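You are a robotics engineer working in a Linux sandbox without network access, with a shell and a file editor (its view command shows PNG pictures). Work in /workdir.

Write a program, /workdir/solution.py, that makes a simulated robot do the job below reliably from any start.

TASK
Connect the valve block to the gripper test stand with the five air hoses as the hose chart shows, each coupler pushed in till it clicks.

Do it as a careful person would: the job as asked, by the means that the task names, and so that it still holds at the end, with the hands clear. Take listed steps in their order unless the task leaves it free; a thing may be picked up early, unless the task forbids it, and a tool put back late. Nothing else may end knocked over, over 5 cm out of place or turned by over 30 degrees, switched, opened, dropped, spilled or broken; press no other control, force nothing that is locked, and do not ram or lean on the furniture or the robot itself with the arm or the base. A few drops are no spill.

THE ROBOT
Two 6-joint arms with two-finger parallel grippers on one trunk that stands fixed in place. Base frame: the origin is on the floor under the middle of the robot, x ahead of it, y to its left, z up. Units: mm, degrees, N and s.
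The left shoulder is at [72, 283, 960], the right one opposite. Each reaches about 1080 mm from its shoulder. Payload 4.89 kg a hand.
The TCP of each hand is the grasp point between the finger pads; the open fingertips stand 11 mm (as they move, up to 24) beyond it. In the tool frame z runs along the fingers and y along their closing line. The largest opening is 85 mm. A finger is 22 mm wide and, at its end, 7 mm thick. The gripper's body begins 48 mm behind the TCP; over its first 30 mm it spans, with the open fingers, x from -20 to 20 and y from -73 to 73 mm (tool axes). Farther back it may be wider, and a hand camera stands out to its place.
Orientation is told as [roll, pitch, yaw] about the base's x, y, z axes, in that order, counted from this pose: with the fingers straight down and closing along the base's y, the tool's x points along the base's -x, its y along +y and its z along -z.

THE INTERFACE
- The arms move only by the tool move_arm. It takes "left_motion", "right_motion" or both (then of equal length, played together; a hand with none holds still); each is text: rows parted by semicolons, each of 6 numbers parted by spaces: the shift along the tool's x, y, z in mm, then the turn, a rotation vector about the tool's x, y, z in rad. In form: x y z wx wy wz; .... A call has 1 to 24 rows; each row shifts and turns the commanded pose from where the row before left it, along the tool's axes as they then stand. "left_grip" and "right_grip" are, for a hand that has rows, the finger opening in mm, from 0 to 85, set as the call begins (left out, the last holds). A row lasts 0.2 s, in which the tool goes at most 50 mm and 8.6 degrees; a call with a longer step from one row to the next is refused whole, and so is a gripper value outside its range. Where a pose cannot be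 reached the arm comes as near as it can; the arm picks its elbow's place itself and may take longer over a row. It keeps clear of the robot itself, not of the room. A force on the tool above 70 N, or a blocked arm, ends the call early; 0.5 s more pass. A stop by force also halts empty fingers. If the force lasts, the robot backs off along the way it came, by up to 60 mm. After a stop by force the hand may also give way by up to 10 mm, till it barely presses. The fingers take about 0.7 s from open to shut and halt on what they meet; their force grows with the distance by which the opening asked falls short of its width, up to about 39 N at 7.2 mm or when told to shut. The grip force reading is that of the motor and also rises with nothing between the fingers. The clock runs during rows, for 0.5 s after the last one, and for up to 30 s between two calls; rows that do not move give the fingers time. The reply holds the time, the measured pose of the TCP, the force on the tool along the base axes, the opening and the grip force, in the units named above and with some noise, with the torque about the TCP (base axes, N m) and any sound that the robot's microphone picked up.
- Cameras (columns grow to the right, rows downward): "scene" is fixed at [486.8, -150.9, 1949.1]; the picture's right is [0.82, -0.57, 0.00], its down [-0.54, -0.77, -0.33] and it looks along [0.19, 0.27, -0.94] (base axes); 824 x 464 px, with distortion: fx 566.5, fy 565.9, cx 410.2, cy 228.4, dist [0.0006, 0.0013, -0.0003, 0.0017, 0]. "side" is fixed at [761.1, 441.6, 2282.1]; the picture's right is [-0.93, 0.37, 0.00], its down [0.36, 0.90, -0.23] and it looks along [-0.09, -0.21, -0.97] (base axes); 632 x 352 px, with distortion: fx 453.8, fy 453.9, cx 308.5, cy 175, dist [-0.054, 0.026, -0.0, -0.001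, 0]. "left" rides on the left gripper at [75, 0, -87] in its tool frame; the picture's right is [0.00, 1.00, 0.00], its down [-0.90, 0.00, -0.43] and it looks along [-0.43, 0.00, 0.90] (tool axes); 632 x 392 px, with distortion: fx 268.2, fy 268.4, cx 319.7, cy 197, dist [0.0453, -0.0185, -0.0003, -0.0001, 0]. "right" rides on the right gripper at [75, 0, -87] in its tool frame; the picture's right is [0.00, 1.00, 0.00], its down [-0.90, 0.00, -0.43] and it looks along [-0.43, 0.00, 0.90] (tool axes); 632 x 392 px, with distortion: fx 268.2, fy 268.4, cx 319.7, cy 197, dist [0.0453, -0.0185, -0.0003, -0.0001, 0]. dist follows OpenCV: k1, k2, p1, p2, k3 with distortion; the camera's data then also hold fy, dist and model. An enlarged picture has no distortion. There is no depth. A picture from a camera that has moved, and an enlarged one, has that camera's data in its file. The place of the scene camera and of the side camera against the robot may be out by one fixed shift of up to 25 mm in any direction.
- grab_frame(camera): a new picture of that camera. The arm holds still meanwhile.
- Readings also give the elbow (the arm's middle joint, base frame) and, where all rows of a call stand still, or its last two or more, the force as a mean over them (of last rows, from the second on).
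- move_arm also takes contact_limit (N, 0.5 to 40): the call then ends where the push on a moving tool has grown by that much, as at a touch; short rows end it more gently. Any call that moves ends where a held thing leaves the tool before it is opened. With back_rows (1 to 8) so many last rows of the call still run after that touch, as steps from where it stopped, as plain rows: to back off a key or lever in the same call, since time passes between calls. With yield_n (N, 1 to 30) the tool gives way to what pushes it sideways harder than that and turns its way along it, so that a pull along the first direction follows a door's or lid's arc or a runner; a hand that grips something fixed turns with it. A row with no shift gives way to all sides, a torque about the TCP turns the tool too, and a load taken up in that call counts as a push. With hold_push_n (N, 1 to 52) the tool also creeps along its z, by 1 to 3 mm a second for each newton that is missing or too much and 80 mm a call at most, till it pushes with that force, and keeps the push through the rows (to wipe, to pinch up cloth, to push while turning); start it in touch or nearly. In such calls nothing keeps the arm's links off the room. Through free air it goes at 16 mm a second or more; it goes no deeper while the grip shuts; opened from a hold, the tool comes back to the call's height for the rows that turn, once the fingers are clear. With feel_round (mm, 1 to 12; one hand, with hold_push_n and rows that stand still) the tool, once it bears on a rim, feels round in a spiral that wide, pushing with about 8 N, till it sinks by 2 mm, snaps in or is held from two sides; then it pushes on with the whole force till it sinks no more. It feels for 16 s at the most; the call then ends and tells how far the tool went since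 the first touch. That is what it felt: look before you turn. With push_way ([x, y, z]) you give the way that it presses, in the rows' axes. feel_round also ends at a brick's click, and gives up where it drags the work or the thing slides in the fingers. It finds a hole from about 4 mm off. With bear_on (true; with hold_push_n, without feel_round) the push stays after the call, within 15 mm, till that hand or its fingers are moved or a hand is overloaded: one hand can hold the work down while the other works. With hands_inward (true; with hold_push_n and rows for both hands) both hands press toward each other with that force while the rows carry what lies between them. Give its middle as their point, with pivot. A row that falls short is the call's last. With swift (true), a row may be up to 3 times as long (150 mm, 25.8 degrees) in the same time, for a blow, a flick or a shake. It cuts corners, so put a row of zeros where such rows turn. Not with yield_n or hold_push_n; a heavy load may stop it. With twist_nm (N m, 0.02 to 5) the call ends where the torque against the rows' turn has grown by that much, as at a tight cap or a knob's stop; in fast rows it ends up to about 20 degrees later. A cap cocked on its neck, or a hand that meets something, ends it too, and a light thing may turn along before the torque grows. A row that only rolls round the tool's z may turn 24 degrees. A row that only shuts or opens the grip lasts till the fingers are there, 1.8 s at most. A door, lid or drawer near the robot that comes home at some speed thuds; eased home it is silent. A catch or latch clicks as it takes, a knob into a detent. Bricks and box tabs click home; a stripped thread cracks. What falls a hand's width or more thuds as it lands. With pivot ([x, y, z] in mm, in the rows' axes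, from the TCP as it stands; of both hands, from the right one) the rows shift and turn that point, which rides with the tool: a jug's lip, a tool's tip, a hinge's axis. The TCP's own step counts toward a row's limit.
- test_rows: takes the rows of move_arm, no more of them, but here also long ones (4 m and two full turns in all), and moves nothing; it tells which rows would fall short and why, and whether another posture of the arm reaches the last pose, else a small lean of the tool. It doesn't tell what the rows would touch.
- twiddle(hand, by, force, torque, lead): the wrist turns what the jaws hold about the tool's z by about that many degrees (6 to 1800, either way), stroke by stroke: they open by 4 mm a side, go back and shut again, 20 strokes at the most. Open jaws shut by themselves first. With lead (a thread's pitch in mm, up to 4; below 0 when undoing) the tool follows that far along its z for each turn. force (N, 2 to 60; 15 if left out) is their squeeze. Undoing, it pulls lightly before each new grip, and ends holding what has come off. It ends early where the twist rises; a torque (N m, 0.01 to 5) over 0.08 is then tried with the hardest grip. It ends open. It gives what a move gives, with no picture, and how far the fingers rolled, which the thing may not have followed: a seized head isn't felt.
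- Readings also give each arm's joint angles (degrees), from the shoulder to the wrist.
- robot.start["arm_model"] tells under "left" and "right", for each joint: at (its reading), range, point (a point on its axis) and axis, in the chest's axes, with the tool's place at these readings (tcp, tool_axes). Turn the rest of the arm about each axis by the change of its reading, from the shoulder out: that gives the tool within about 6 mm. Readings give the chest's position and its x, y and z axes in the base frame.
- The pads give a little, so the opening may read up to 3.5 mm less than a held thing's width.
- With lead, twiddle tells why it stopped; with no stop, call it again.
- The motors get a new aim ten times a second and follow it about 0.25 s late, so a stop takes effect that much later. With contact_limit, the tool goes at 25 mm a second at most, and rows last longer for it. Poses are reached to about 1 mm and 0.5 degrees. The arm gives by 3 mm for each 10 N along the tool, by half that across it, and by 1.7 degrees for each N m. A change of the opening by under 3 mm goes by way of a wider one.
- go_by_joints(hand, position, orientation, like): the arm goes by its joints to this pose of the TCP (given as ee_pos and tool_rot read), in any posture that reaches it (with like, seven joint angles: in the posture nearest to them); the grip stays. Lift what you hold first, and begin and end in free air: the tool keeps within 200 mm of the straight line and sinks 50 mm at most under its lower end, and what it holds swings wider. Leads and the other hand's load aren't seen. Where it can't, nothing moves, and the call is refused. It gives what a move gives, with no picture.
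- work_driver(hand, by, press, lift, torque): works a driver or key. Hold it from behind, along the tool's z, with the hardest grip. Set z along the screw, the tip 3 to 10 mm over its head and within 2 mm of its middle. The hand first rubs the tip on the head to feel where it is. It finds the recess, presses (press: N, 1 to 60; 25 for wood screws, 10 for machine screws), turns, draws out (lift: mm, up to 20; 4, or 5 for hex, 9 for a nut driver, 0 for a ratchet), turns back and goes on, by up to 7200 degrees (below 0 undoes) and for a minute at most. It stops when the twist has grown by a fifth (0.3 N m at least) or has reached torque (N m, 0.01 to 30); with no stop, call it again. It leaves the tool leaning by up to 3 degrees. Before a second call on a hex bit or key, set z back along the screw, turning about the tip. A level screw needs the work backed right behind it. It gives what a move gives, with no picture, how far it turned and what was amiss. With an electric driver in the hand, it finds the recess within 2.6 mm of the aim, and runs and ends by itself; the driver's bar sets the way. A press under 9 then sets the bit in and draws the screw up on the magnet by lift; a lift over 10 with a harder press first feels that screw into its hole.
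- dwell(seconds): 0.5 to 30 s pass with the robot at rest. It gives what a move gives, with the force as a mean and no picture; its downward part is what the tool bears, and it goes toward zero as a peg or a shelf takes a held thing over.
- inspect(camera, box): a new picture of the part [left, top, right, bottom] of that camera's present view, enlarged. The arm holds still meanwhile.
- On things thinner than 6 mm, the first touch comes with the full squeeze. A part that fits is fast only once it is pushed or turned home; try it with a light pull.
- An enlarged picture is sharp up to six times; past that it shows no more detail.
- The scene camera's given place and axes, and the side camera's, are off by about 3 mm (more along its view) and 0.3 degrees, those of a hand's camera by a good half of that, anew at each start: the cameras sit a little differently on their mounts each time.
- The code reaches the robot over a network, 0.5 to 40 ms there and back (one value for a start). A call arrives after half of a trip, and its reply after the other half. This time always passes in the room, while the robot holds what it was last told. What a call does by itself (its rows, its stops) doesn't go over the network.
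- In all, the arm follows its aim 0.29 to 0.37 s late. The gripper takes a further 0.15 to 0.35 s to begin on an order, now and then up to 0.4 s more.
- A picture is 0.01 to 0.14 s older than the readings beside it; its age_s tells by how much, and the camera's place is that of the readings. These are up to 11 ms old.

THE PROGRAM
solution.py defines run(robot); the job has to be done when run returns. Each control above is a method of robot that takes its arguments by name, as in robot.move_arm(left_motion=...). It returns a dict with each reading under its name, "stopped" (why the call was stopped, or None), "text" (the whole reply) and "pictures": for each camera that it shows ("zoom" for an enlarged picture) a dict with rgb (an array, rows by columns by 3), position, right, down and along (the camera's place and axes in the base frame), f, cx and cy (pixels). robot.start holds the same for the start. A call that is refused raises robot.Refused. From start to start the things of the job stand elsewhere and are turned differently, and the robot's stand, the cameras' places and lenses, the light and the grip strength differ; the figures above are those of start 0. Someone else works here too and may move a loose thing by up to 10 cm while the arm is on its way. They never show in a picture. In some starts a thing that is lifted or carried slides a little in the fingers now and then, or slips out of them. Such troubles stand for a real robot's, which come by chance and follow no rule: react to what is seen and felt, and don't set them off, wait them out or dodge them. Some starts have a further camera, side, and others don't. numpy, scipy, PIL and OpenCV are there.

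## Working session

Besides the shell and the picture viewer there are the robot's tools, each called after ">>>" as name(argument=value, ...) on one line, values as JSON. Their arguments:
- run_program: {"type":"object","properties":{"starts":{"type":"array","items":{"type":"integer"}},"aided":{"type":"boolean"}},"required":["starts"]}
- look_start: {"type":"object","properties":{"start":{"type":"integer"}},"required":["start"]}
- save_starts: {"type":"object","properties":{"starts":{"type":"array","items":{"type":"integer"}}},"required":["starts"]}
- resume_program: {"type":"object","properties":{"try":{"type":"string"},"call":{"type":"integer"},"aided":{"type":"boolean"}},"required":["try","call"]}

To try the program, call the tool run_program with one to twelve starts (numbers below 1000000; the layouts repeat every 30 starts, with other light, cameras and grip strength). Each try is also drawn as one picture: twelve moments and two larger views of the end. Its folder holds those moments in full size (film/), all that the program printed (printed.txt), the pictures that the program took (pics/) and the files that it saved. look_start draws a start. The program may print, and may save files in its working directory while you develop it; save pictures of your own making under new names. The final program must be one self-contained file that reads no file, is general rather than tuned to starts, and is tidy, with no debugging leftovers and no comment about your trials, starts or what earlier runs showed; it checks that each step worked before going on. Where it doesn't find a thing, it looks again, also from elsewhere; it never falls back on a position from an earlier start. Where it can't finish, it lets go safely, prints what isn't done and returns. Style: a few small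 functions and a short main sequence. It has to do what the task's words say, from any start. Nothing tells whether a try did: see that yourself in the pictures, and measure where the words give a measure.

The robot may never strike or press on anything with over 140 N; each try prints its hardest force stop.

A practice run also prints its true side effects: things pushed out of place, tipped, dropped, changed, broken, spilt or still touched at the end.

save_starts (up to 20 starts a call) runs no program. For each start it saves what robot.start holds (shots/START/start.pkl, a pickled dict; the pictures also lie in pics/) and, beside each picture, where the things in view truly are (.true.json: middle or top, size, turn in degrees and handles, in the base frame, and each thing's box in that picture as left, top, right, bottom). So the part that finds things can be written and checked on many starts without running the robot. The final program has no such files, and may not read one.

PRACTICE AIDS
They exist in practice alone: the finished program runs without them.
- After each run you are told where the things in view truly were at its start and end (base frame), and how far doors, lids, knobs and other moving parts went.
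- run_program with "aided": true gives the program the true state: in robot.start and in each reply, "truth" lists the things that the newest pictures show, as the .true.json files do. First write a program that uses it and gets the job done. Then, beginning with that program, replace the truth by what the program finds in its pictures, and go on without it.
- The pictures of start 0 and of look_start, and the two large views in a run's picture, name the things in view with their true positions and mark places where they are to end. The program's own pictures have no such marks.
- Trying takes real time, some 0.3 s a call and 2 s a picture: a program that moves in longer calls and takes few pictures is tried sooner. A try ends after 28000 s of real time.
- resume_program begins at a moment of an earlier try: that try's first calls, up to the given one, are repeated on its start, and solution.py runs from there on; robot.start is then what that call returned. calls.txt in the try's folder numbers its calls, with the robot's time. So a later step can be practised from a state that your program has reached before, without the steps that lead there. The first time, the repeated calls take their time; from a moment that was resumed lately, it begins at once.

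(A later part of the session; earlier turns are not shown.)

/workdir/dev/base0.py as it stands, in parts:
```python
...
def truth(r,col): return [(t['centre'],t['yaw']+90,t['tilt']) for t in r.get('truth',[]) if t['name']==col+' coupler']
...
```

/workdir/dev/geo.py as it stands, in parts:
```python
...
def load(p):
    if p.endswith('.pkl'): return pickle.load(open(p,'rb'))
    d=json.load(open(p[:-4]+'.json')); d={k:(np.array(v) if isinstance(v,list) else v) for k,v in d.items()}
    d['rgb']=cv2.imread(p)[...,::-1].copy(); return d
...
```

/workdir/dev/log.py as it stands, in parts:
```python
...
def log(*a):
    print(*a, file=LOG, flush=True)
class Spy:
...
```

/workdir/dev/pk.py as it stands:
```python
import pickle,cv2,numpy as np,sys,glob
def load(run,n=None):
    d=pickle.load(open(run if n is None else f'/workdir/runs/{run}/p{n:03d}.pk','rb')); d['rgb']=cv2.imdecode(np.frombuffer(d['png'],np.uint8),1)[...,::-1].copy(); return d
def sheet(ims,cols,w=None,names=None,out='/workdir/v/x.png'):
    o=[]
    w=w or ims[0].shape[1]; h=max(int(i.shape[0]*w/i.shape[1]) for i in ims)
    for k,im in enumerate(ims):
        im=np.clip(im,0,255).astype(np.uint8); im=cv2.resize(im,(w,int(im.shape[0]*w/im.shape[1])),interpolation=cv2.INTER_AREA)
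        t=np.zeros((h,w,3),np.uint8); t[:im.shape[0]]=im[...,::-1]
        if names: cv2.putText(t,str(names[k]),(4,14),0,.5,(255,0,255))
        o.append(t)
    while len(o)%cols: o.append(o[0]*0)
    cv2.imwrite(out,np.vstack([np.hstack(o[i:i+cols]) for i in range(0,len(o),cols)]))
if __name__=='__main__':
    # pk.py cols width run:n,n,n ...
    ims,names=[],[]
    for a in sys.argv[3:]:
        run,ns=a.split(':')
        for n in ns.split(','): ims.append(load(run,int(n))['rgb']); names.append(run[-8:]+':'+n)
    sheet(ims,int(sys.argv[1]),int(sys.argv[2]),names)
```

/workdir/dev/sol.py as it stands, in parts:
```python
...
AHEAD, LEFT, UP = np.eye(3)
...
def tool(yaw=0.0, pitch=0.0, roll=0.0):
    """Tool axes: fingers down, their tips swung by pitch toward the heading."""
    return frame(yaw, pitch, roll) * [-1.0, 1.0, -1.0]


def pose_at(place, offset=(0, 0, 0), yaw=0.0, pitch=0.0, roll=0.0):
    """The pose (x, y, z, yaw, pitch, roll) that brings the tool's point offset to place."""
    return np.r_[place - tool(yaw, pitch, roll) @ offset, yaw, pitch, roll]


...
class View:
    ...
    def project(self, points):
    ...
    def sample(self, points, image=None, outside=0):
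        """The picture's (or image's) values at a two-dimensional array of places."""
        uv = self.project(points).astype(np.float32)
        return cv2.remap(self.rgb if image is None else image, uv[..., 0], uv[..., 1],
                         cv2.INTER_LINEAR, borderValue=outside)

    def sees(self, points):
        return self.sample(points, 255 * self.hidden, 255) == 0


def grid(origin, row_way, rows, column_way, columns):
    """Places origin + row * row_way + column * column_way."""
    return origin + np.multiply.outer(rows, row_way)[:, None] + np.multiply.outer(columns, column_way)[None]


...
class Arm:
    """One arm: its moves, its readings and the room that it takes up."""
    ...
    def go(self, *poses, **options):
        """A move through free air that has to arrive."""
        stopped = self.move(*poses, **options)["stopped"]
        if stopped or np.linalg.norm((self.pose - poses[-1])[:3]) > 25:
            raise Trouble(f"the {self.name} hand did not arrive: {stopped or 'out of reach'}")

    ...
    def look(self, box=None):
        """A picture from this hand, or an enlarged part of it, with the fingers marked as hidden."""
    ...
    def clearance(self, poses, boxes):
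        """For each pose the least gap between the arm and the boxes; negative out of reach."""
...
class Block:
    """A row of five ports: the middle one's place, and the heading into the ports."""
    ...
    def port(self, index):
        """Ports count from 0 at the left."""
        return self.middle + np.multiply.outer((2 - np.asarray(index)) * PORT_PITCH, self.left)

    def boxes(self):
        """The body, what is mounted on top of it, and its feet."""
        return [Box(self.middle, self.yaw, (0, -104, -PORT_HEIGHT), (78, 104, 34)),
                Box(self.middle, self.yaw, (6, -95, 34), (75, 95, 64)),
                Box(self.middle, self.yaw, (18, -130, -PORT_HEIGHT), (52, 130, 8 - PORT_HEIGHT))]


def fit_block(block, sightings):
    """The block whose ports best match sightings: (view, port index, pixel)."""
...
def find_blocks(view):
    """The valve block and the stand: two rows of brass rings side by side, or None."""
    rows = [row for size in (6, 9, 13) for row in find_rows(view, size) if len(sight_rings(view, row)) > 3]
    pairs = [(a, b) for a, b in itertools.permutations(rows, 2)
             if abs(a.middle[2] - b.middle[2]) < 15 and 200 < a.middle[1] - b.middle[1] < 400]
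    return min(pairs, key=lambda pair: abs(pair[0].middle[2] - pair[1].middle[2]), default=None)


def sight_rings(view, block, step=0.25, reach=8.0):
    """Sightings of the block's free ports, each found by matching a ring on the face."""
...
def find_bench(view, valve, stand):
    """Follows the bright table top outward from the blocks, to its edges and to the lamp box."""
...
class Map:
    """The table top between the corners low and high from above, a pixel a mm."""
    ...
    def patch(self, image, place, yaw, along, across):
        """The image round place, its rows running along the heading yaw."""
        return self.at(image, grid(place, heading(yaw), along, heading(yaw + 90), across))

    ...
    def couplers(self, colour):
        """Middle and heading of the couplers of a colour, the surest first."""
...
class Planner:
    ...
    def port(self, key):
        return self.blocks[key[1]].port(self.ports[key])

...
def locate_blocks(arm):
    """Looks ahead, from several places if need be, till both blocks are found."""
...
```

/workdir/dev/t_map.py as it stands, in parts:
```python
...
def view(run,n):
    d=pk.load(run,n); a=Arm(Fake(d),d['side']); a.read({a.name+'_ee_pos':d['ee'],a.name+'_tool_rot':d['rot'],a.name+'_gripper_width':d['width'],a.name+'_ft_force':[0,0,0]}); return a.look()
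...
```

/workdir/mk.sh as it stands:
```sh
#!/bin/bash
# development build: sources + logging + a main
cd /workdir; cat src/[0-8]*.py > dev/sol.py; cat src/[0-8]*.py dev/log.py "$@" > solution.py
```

```bash
cd /workdir && cat > dev/lay.py <<'EOF'
import sys,json,glob,pickle; sys.path.insert(0,'dev')
import numpy as np,cv2,pk,truth
COL={'red':(220,30,30),'yellow':(230,190,0),'green':(0,160,60),'blue':(30,70,230),'black':(0,0,0)}
ims=[]
for s in range(30):
    hoses={}
    for f in glob.glob(f'shots/{s}/pics/*.true.json'):
        d=json.load(open(f)); d=d if isinstance(d,list) else d.get('things',d)
        for t in d:
            if 'air hose' in t['name']: hoses[t['name'].split()[0]]=np.array(t['corners'])[:,:2]
    C=truth.couplers(s); P=np.array([c[1] for c in C])
    im=np.full((520,900,3),255,np.uint8); px=lambda p:(int(560-p[1]),int(900-p[0]))
    for x in (745,795,845): cv2.line(im,px((x,600)),px((x,-400)),(200,200,200))
    for c,p,y in C:
        h=np.array([np.cos(np.radians(y)),np.sin(np.radians(y)),0]); cv2.line(im,px(p-20*h),px(p+16*h),COL[c],12); cv2.line(im,px(p),px(p+30*h),COL[c],3)
    for c,q in hoses.items(): cv2.polylines(im,[np.array([px(p) for p in q])],True,COL[c],2)
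    ims.append(im); print(s,len(C),P.min(0)[:2].round(),P.max(0)[:2].round(),sorted(round((y+180)%360-180) for _,_,y in C))
pk.sheet(ims,5,384,list(range(30)))
EOF
python dev/lay.py
```

```text
0 10 [ 669. -299.] [890. 433.] [-13, -9, 7, 7, 7, 16, 23, 23, 31, 31]
1 10 [ 728. -195.] [790. 498.] [-6, -6, -1, -1, 7, 7, 18, 18, 33, 33]
2 10 [ 609. -211.] [714. 456.] [-12, -12, -10, -10, -7, -3, 1, 2, 16, 16]
3 10 [ 647. -258.] [787. 402.] [1, 1, 13, 13, 23, 23, 28, 28, 30, 30]
4 10 [ 666. -281.] [810. 441.] [-19, -19, -10, -10, 0, 0, 8, 8, 17, 17]
5 10 [ 666. -224.] [837. 440.] [-7, -7, -2, -1, 0, 1, 17, 17, 17, 17]
6 10 [ 587. -233.] [804. 454.] [-35, -35, -23, -23, -22, -15, 1, 5, 10, 10]
7 10 [ 633. -113.] [801. 484.] [-8, -8, -3, 6, 7, 11, 17, 17, 20, 20]
8 10 [ 662. -216.] [838. 397.] [-32, -32, -32, -27, -1, -1, 24, 24, 27, 27]
9 10 [ 637. -227.] [835. 452.] [0, 0, 2, 2, 11, 11, 17, 17, 37, 37]
10 10 [ 652. -229.] [840. 420.] [-33, -33, -31, -31, -20, -20, 21, 21, 26, 26]
11 10 [ 642. -136.] [801. 519.] [-8, -8, -1, -1, 9, 9, 17, 17, 32, 32]
12 10 [ 737. -264.] [822. 379.] [-29, -28, -11, -8, -2, -2, 10, 12, 13, 19]
13 10 [ 728. -182.] [885. 503.] [-32, -29, -20, -20, -20, -19, -19, -19, -19, -19]
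14 10 [ 660. -266.] [873. 443.] [-30, -29, -25, -25, 6, 6, 10, 10, 16, 16]
15 10 [ 680. -314.] [886. 460.] [-10, -10, -9, -9, 23, 23, 27, 27, 37, 37]
16 10 [ 570. -319.] [751. 303.] [-2, 0, 5, 5, 8, 8, 16, 16, 16, 19]
17 10 [ 607. -213.] [722. 399.] [-6, -1, 23, 23, 29, 29, 32, 32, 38, 38]
18 10 [ 627. -268.] [754. 511.] [-28, -28, -9, -9, -1, -1, 12, 12, 29, 29]
19 10 [ 609. -221.] [796. 552.] [-36, -36, -29, -29, -5, -3, 16, 18, 32, 32]
20 10 [ 704. -267.] [825. 407.] [-9, -9, -1, 3, 12, 12, 15, 16, 27, 32]
21 10 [ 665. -302.] [725. 436.] [-26, -24, -3, -3, 0, 3, 3, 7, 32, 32]
22 10 [ 704. -263.] [799. 425.] [-27, -19, -10, -8, 10, 14, 19, 19, 20, 21]
23 10 [ 672. -226.] [809. 395.] [-25, -25, -18, -18, -10, -6, 1, 3, 24, 24]
24 10 [ 672. -236.] [889. 440.] [1, 1, 5, 6, 7, 7, 15, 15, 16, 16]
25 10 [ 680. -264.] [856. 500.] [-29, -25, -10, -10, 6, 6, 11, 20, 20, 20]
26 10 [ 663. -209.] [800. 387.] [-5, -5, -5, -4, -3, -3, 2, 2, 11, 11]
27 10 [ 660. -149.] [786. 379.] [-7, -6, 15, 15, 25, 25, 25, 25, 29, 30]
28 10 [ 663. -120.] [812. 462.] [-32, -32, 22, 22, 25, 26, 26, 31, 33, 34]
29 10 [ 595. -142.] [704. 539.] [-10, -10, 3, 3, 4, 4, 12, 12, 21, 21]
```

View /workdir/v/x.png

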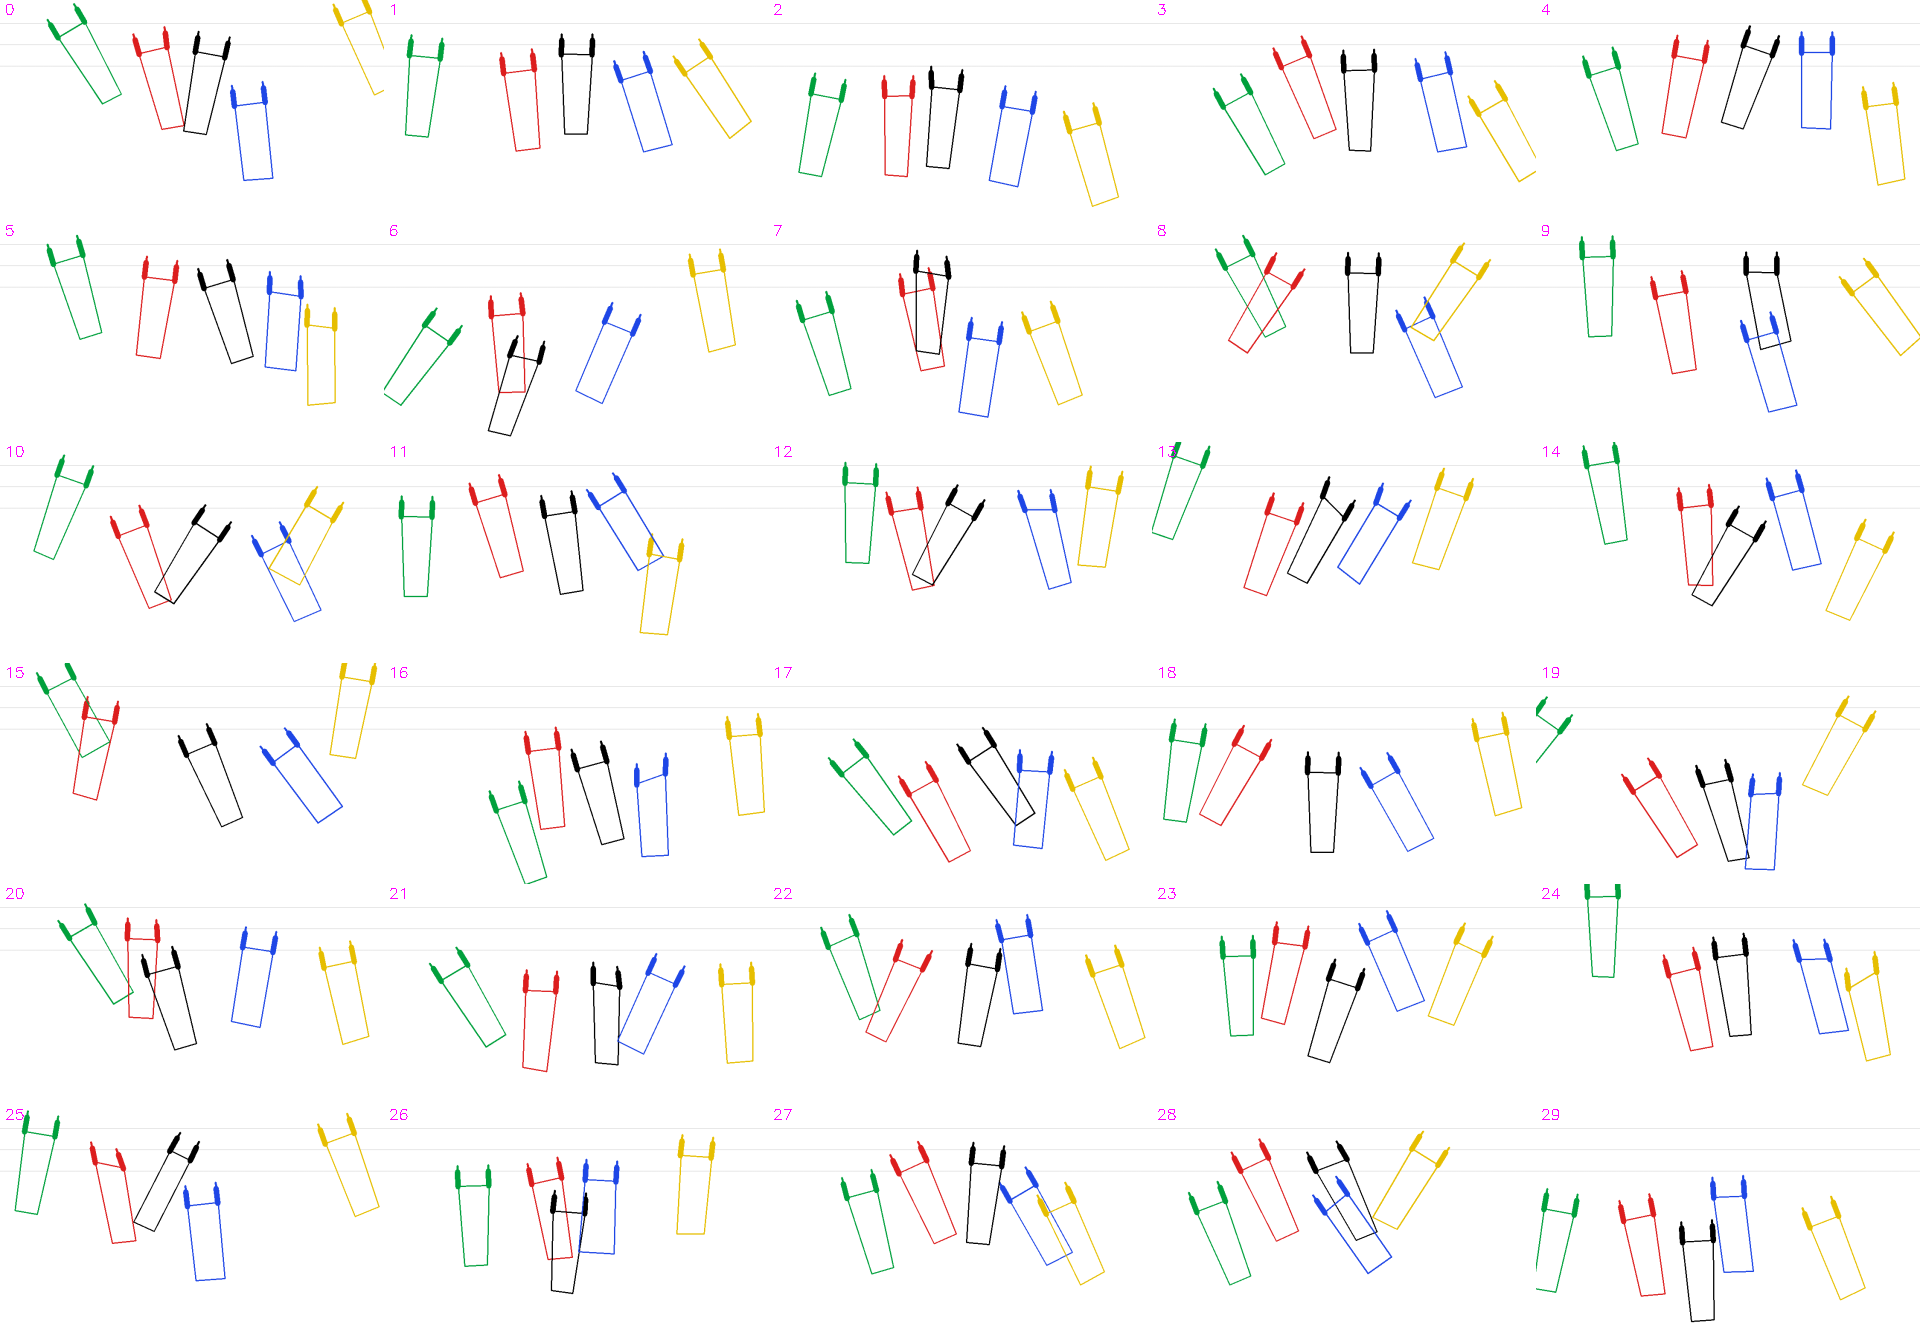

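```bash
cd /workdir && cat > dev/m_cal.py <<'EOF'

def run(robot):
    robot = Spy(robot)
    L, R = Arm(robot, 'left'), Arm(robot, 'right')
    R.go(R.home, grip=85)
    blocks = locate_blocks(L)
    log(blocks)
    def aim_at(arm, target, yaw, pitch, dist=190):
        # camera looks at target
        axes = tool(yaw, pitch)
        along = axes @ np.array([-0.43, 0, 0.9])
        return pose_at(target - dist * along, (75, 0, -87), yaw, pitch)
    for arm, bs in ((L, blocks), (R, blocks[1:])):
        for b in bs:
            for yaw, pitch in ((0, 6), (-35, 20), (35, 20), (0, 40)):
                p = aim_at(arm, b.middle - 20 * UP, yaw, pitch, 230)
                log(arm.name, yaw, pitch, p, arm.clearance(p[None], [x for k in blocks for x in k.boxes()]))
                arm.go(p, grip=85, rest=2)
                arm.look([140, 90, 500, 313])
        if arm is L:
            for x, y, z, pitch in ((-190, 0, 200, 60), (-150, 0, 190, 45)):
                L.go(pose_at((blocks[0].middle + blocks[1].middle) / 2 + (x, y, z), pitch=pitch), rest=2)
                L.look()
            L.go(L.home)
    R.go(R.home)
EOF
./mk.sh dev/m_cal.py
```

```text
(no output)
```

>>> run_program(starts=[17,0,1,2])

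```text
start 17: the program ran to its end; ended at 47 s after 33 calls; force stops 0; side effects: none; picture: runs/015_start17/film.png
truly, at the start (base frame, mm): green air hose middle [576.0, 294.0, 863.0]; green coupler middle [655.0, 401.0, 866.0], turned -52.0 degrees; green coupler middle [699.0, 343.0, 866.0], turned -52.0 degrees; red air hose middle [515.0, 147.0, 863.0]; red coupler middle [610.0, 240.0, 866.0], turned -61.0 degrees; red coupler middle [644.0, 177.0, 866.0], turned -61.0 degrees; black air hose middle [599.0, 2.0, 863.0]; black coupler middle [686.0, 102.0, 866.0], turned -58.0 degrees; black coupler middle [725.0, 42.0, 866.0], turned -58.0 degrees; blue air hose middle [539.0, -57.0, 864.0]; blue coupler middle [669.0, -30.0, 866.0], turned -91.0 degrees; blue coupler middle [665.0, -103.0, 866.0], turned -96.0 degrees; yellow air hose middle [520.0, -229.0, 863.0]; yellow coupler middle [624.0, -146.0, 866.0], turned -67.0 degrees; yellow coupler middle [653.0, -212.0, 866.0], turned -67.0 degrees
truly, at the end (base frame, mm): green air hose middle [576.0, 294.0, 863.0]; green coupler middle [655.0, 401.0, 866.0], turned -52.0 degrees; green coupler middle [699.0, 343.0, 866.0], turned -52.0 degrees; red air hose middle [515.0, 147.0, 863.0]; red coupler middle [610.0, 240.0, 866.0], turned -61.0 degrees; red coupler middle [644.0, 177.0, 866.0], turned -61.0 degrees; black air hose middle [599.0, 2.0, 863.0]; black coupler middle [686.0, 102.0, 866.0], turned -58.0 degrees; black coupler middle [725.0, 42.0, 866.0], turned -58.0 degrees; blue air hose middle [539.0, -57.0, 864.0]; blue coupler middle [669.0, -30.0, 866.0], turned -91.0 degrees; blue coupler middle [665.0, -103.0, 866.0], turned -96.0 degrees; yellow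 air hose middle [520.0, -229.0, 863.0]; yellow coupler middle [624.0, -146.0, 866.0], turned -67.0 degrees; yellow coupler middle [653.0, -212.0, 866.0], turned -67.0 degrees; beige lamp supply middle [640.0, -480.0, 1015.0], turned -90.0 degrees

start 0: the program ran to its end; ended at 47 s after 33 calls; force stops 0; side effects: none; picture: runs/015_start0/film.png
truly, at the start (base frame, mm): green air hose middle [739.0, 338.0, 863.0]; green coupler middle [830.0, 435.0, 866.0], turned -59.0 degrees; green coupler middle [867.0, 373.0, 866.0], turned -59.0 degrees; red air hose middle [678.0, 173.0, 863.0]; red coupler middle [794.0, 240.0, 866.0], turned -74.0 degrees; red coupler middle [810.0, 171.0, 866.0], turned -83.0 degrees; black air hose middle [667.0, 88.0, 864.0]; black coupler middle [799.0, 99.0, 866.0], turned -99.0 degrees; black coupler middle [786.0, 28.0, 866.0], turned -103.0 degrees; blue air hose middle [549.0, -38.0, 862.0]; blue coupler middle [672.0, 13.0, 866.0], turned -83.0 degrees; blue coupler middle [681.0, -59.0, 866.0], turned -83.0 degrees; yellow air hose middle [761.0, -315.0, 863.0]; yellow coupler middle [865.0, -232.0, 866.0], turned -67.0 degrees; yellow coupler middle [893.0, -298.0, 866.0], turned -67.0 degrees
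truly, at the end (base frame, mm): green air hose middle [739.0, 338.0, 863.0]; green coupler middle [830.0, 435.0, 866.0], turned -59.0 degrees; green coupler middle [867.0, 373.0, 866.0], turned -59.0 degrees; red air hose middle [678.0, 173.0, 863.0]; red coupler middle [794.0, 240.0, 866.0], turned -74.0 degrees; red coupler middle [810.0, 171.0, 866.0], turned -83.0 degrees; black air hose middle [667.0, 88.0, 864.0]; black coupler middle [799.0, 99.0, 866.0], turned -99.0 degrees; black coupler middle [786.0, 28.0, 866.0], turned -103.0 degrees; blue air hose middle [549.0, -38.0, 862.0]; blue coupler middle [672.0, 13.0, 866.0], turned -83.0 degrees; blue coupler middle [681.0, -59.0, 866.0], turned -83.0 degrees; yellow air hose middle [761.0, -315.0, 863.0]; yellow coupler middle [865.0, -232.0, 866.0], turned -67.0 degrees; yellow coupler middle [893.0, -298.0, 866.0], turned -67.0 degrees

start 1: the program ran to its end; ended at 49 s after 33 calls; force stops 0; side effects: none; picture: runs/015_start1/film.png
truly, at the start (base frame, mm): green air hose middle [660.0, 475.0, 863.0]; green coupler middle [791.0, 498.0, 866.0], turned -96.0 degrees; green coupler middle [783.0, 426.0, 866.0], turned -96.0 degrees; red air hose middle [626.0, 230.0, 863.0]; red coupler middle [749.0, 282.0, 866.0], turned -83.0 degrees; red coupler middle [758.0, 210.0, 866.0], turned -83.0 degrees; black air hose middle [665.0, 110.0, 863.0]; black coupler middle [793.0, 144.0, 866.0], turned -91.0 degrees; black coupler middle [793.0, 72.0, 866.0], turned -91.0 degrees; blue air hose middle [620.0, -62.0, 863.0]; blue coupler middle [731.0, 12.0, 866.0], turned -72.0 degrees; blue coupler middle [753.0, -57.0, 866.0], turned -72.0 degrees; yellow air hose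 middle [658.0, -233.0, 863.0]; yellow coupler middle [745.0, -133.0, 866.0], turned -57.0 degrees; yellow coupler middle [785.0, -193.0, 866.0], turned -57.0 degrees
truly, at the end (base frame, mm): green air hose middle [660.0, 475.0, 863.0]; green coupler middle [791.0, 498.0, 866.0], turned -96.0 degrees; green coupler middle [783.0, 426.0, 866.0], turned -96.0 degrees; red air hose middle [626.0, 230.0, 863.0]; red coupler middle [749.0, 282.0, 866.0], turned -83.0 degrees; red coupler middle [758.0, 210.0, 866.0], turned -83.0 degrees; black air hose middle [665.0, 110.0, 863.0]; black coupler middle [793.0, 144.0, 866.0], turned -91.0 degrees; black coupler middle [793.0, 72.0, 866.0], turned -91.0 degrees; blue air hose middle [620.0, -62.0, 863.0]; blue coupler middle [731.0, 12.0, 866.0], turned -72.0 degrees; blue coupler middle [753.0, -57.0, 866.0], turned -72.0 degrees; yellow air hose middle [658.0, -233.0, 863.0]; yellow coupler middle [745.0, -133.0, 866.0], turned -57.0 degrees; yellow coupler middle [785.0, -193.0, 866.0], turned -57.0 degrees; beige lamp supply middle [740.0, -430.0, 1015.0], turned -90.0 degrees

start 2: the program ran to its end; ended at 48 s after 33 calls; force stops 0; side effects: none; picture: runs/015_start2/film.png
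truly, at the start (base frame, mm): green air hose middle [568.0, 445.0, 863.0]; green coupler middle [701.0, 455.0, 866.0], turned -102.0 degrees; green coupler middle [686.0, 384.0, 866.0], turned -102.0 degrees; red air hose middle [567.0, 256.0, 863.0]; red coupler middle [695.0, 287.0, 866.0], turned -89.0 degrees; red coupler middle [695.0, 221.0, 866.0], turned -93.0 degrees; black air hose middle [586.0, 153.0, 863.0]; black coupler middle [717.0, 177.0, 866.0], turned -88.0 degrees; black coupler middle [709.0, 108.0, 866.0], turned -97.0 degrees; blue air hose middle [539.0, -6.0, 863.0]; blue coupler middle [671.0, 8.0, 866.0], turned -100.0 degrees; blue coupler middle [658.0, -63.0, 866.0], turned -100.0 degrees; yellow air hose middle [498.0, -210.0, 862.0]; yellow coupler middle [612.0, -141.0, 866.0], turned -74.0 degrees; yellow coupler middle [632.0, -210.0, 866.0], turned -74.0 degrees
truly, at the end (base frame, mm): green air hose middle [568.0, 445.0, 863.0]; green coupler middle [701.0, 455.0, 866.0], turned -102.0 degrees; green coupler middle [686.0, 384.0, 866.0], turned -102.0 degrees; red air hose middle [567.0, 256.0, 863.0]; red coupler middle [695.0, 287.0, 866.0], turned -89.0 degrees; red coupler middle [695.0, 221.0, 866.0], turned -93.0 degrees; black air hose middle [586.0, 153.0, 863.0]; black coupler middle [717.0, 177.0, 866.0], turned -88.0 degrees; black coupler middle [709.0, 108.0, 866.0], turned -97.0 degrees; blue air hose middle [539.0, -6.0, 863.0]; blue coupler middle [671.0, 8.0, 866.0], turned -100.0 degrees; blue coupler middle [658.0, -63.0, 866.0], turned -100.0 degrees; yellow air hose middle [498.0, -210.0, 862.0]; yellow coupler middle [612.0, -141.0, 866.0], turned -74.0 degrees; yellow coupler middle [632.0,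 -210.0, 866.0], turned -74.0 degrees; beige lamp supply middle [690.0, -430.0, 1015.0], turned -90.0 degrees
```

```bash
cd /workdir && grep -v "^  \[" runs/015_start17/log.txt; python dev/pk.py 4 480 015_start17:1,2,3,4,5,6,7,8,9,10,11,12,13,14,15 015_start0:10
```

```text
[Block(middle=array([747.1, 210.5, 909.9]), yaw=np.float64(-0.5591971250703329)), Block(middle=array([747.9, -60. , 907.2]), yaw=np.float64(-0.4725191904372057))]
left 0 6 [ 710.7  210.5 1006.8    0.     6.     0. ] [31.8]
left -35 20 [695.  246.9 994.5 -35.   20.    0. ] [34.5]
left 35 20 [695.  174.  994.5  35.   20.    0. ] [33.7]
left 0 40 [651.6 210.5 966.5   0.   40.    0. ] [74.]
left 0 6 [ 711.6  -60.  1004.     0.     6.     0. ] [31.8]
left -35 20 [695.9 -23.6 991.8 -35.   20.    0. ] [34.4]
left 35 20 [695.9 -96.4 991.8  35.   20.    0. ] [33.7]
left 0 40 [652.5 -60.  963.7   0.   40.    0. ] [74.]
right 0 6 [ 711.6  -60.  1004.     0.     6.     0. ] [31.8]
right -35 20 [695.9 -23.6 991.8 -35.   20.    0. ] [34.4]
right 35 20 [695.9 -96.4 991.8  35.   20.    0. ] [33.7]
right 0 40 [652.5 -60.  963.7   0.   40.    0. ] [74.]
```

View /workdir/v/x.png

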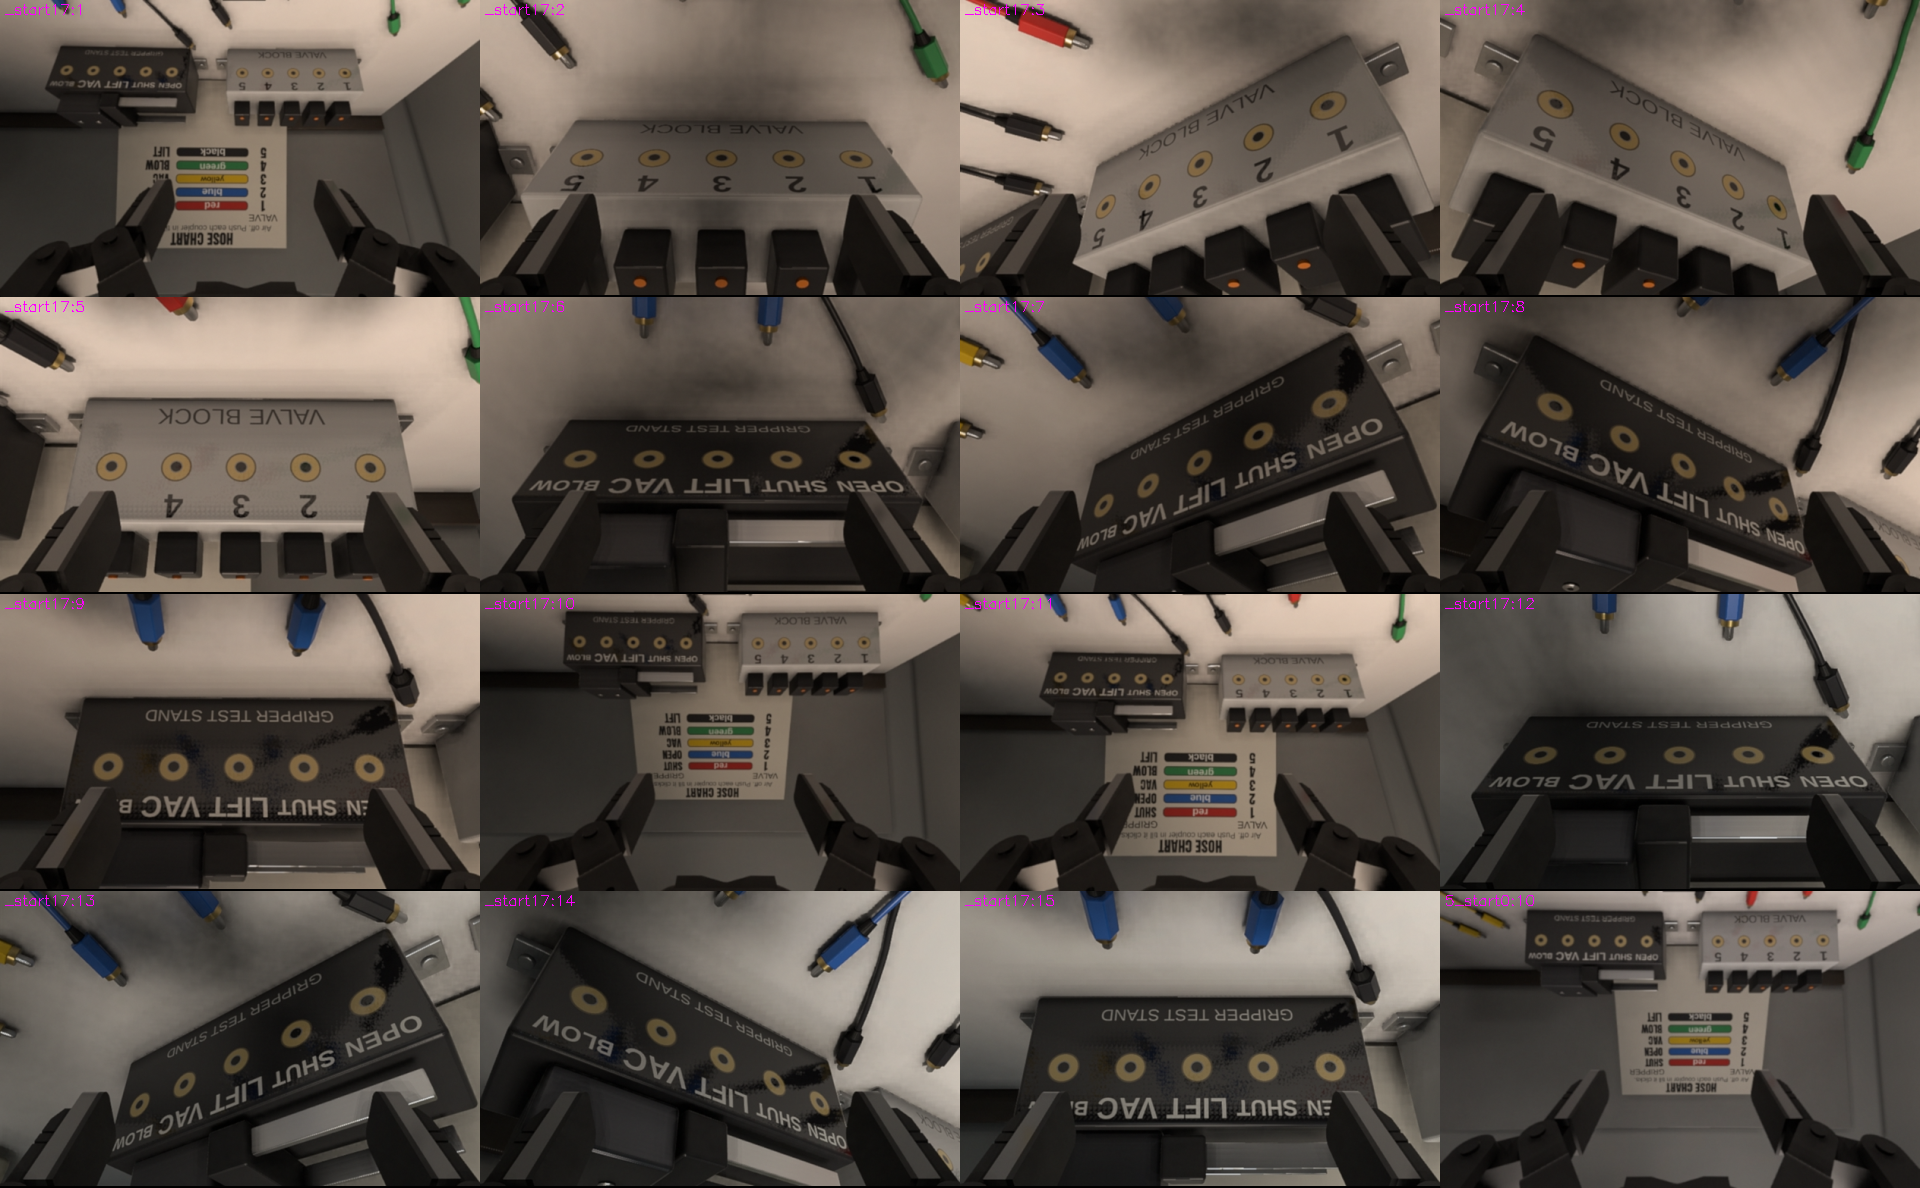

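```bash
cd /workdir && cat > dev/t_cal.py <<'EOF'
import sys,copy; sys.path.insert(0,'dev')
from t_map import *
np.set_printoptions(precision=2,suppress=True)
def remount(v,m):
    w=copy.copy(v); w.position=v.position+m[:3]@v.axes; w.axes=Rotation.from_rotvec(m[3:],degrees=True).as_matrix()@v.axes; return w
def bundle(blocks,S,foc=False):
    def res(q):
        m=q[:6]; out=[m/np.array([3,3,4,.25,.25,.25])*0.3]
        for k,s in enumerate(S):
            b=Block(q[6+4*k:9+4*k],q[9+4*k])
            out+=[remount(v,m).project(b.port(i))-px for v,i,px in s]
        return np.concatenate(out)
    f=optimize.least_squares(res,np.r_[np.zeros(6),np.concatenate([[*b.middle,b.yaw] for b in blocks])],loss='soft_l1',f_scale=.5)
    return f.x, np.sqrt(np.mean(f.fun[6:]**2))
for s in (17,0,1,2):
    run=f'015_start{s}'; f=view(run,1); bl=[fit_block(b,sight_rings(f,b)) for b in find_blocks(f)]
    S=[[x for n in ns for x in sight_rings(view(run,n),b)] for b,ns in zip(bl,((2,3,4,5),(6,7,8,9)))]
    print(s,'plain',[np.r_[fit_block(b,x).middle] for b,x in zip(bl,S)],[len(x) for x in S])
    print('  both ',*bundle(bl,S))
    print('  valve',*bundle(bl[:1],S[:1]))
    print('  stand',*bundle(bl[1:],S[1:]))
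    print('  right',*bundle(bl[1:],[[x for n in (12,13,14,15) for x in sight_rings(view(run,n),bl[1])]]))
EOF
python dev/t_cal.py
```

```text
17 plain [array([745.98, 210.57, 909.26]), array([745.93, -59.54, 909.28])] [18, 18]
  both  [ -0.69  -0.14  -1.89   0.06  -0.04   0.45 745.75 210.06 909.78   0.12 745.72 -60.   909.81   0.11] 0.24082285366331369
  valve [ -0.35  -0.39  -1.83   0.07   0.05   0.38 745.7  210.05 909.56   0.03] 0.2602076915714224
  stand [ -0.52   0.12  -1.96   0.05  -0.     0.34 745.79 -59.99 910.04  -0.03] 0.21169134191345038
  right [ -0.56  -1.21   1.9    0.02  -0.26   0.22 745.12 -59.71 909.79   0.2 ] 0.30899407505674076
0 plain [array([844.22, 208.65, 909.2 ]), array([844.36, -61.45, 909.17])] [18, 18]
  both  [  2.37   0.76   0.3    0.16   0.01   0.06 844.87 210.92 910.43   0.09 844.97 -59.08 910.56   0.1 ] 0.2634404080001929
  valve [  2.38   0.55   0.31   0.17   0.03   0.04 844.82 210.83 910.27   0.07] 0.2224279007250129
  stand [  2.3    1.16   0.24   0.1   -0.03   0.09 845.03 -58.97 910.77   0.13] 0.2742835489476135
  right [ -1.22  -0.06   2.02   0.23  -0.05   0.12 844.77 -59.74 910.     0.15] 0.2034182222285937
1 plain [array([846.08, 261.42, 908.91]), array([846.01,  -8.57, 909.13])] [18, 18]
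  both  [ -1.47   0.81  -3.73  -0.15   0.02   0.01 845.68 259.9  910.16   0.09 845.62 -10.04 910.22   0.07] 0.23257483270613008
  valve [ -1.27   1.13  -4.02  -0.12   0.04   0.02 845.78 260.01 910.68   0.11] 0.19665069606988536
  stand [ -1.66   0.33  -3.4   -0.14  -0.    -0.   845.51 -10.16 909.66   0.07] 0.2042865466999668
  right [ -0.15   1.     0.15  -0.05  -0.14  -0.09 845.35 -10.32 907.36  -0.08] 0.5309644499814631
2 plain [array([793.8 , 261.13, 909.87]), array([793.57,  -9.  , 909.93])] [18, 18]
  both  [ -0.83   0.97   2.32  -0.01   0.13  -0.11 794.37 259.82 910.38  -0.15 794.15 -10.26 910.41  -0.17] 0.1736679203691508
  valve [ -0.69   0.81   2.62  -0.03   0.13  -0.08 794.34 259.95 910.07  -0.13] 0.15252641830559677
  stand [ -1.2    1.12   2.04   0.     0.06  -0.07 794.17 -10.38 910.7   -0.12] 0.14667688484133667
  right [ -0.87   0.18  -2.06   0.06  -0.04  -0.26 794.46 -10.63 909.6   -0.19] 0.17190677287020295
```

```bash
cd /workdir && cat > dev/t_room.py <<'EOF'
import sys; sys.path.insert(0,'dev')
from t_map import *
run='013_start17'
bl=[Block(np.array([746.9,210.5,907.9]),0),Block(np.array([746.8,-59.5,907.5]),0)]
bench=find_bench(view(run,6),*bl); bench.height=860
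ims=[]
for ov,n,p,yaw in ((37,39,(595.3,-46.2),-61),(40,42,(559,65.8),-141),(46,48,(664.2,-26.8),-12),(52,54,(504.4,40.5),95),(58,60,(510.9,23.1),-63),(61,63,(538.4,150),31),(79,81,(531.9,102.4),54),(93,95,(655,258.2),53)):
    p=np.array([*p,866.])
    for vs in ([view(run,ov),view(run,ov+1)],[view(run,n)]):
        m=Map(vs,bench,p-90,p+90); a=np.arange(-45,45.,.25)
        im=np.clip(m.patch(m.shades,p,yaw,a,a)*220,0,255).astype(np.uint8); c=m.patch(m.cover,p,yaw,a,a)
        cs,_=cv2.findContours((c>.7).astype(np.uint8),cv2.RETR_LIST,cv2.CHAIN_APPROX_NONE); cv2.drawContours(im,cs,-1,(255,0,255),1)
        for s in (-1,1): cv2.rectangle(im,(180+s*28,180-52),(180+s*72,180+52),(0,255,255),1)
        ims.append(im[::-1,::-1])
pk.sheet(ims,4,400)
EOF
python dev/t_room.py
```

```text
(no output)
```

View /workdir/v/x.png

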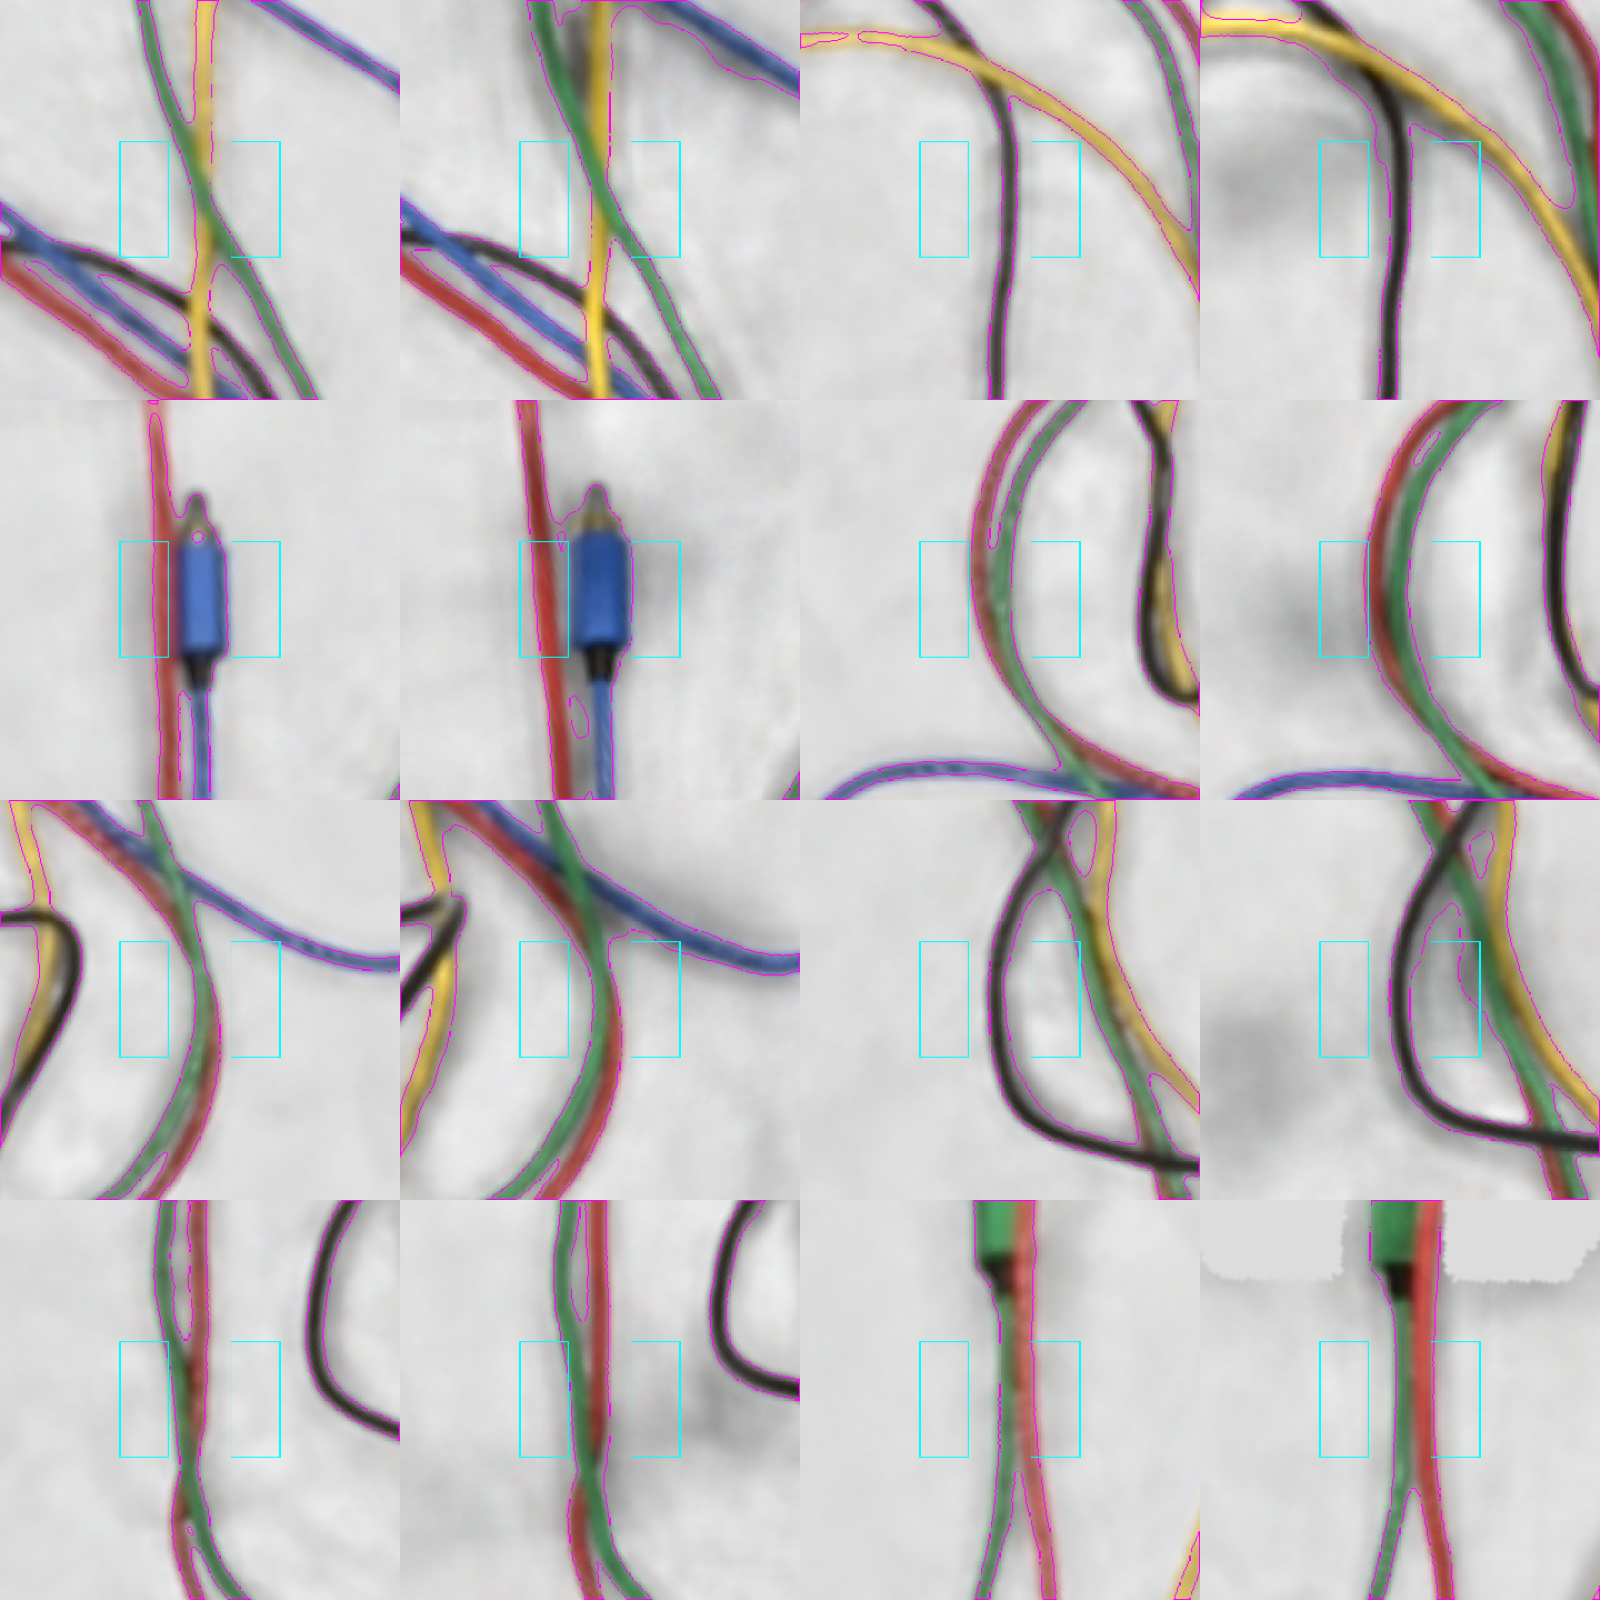

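```bash
cd /workdir && cat > dev/t_chart0.py <<'EOF'
import sys; sys.path.insert(0,'dev')
from t_map import *
ims=[]
for s in (17,0):
    run=f'015_start{s}'; f=view(run,1); bl=[fit_block(b,sight_rings(f,b)) for b in find_blocks(f)]
    mid=(bl[0].middle+bl[1].middle)/2
    for n in (10,11):
        v=view(run,n); pl=grid(mid+(135,0,0),UP,np.arange(300,0,-.5),LEFT,np.arange(220,-220,-.5)); im=v.sample(pl); im[~v.sees(pl)]*=.5; ims.append(im)
    for b,ns in zip(bl,((2,3),(6,7))):
        im=[]
        for n in ns:
            v=view(run,n); pl=grid(b.middle,UP,np.arange(40,-10,-.25),LEFT,np.arange(110,-110,-.25)); i=v.sample(pl); i[~v.sees(pl)]*=.5; im.append(i)
        ims.append(np.vstack(im))
pk.sheet(ims,2,880)
EOF
python dev/t_chart0.py
```

```text
(no output)
```

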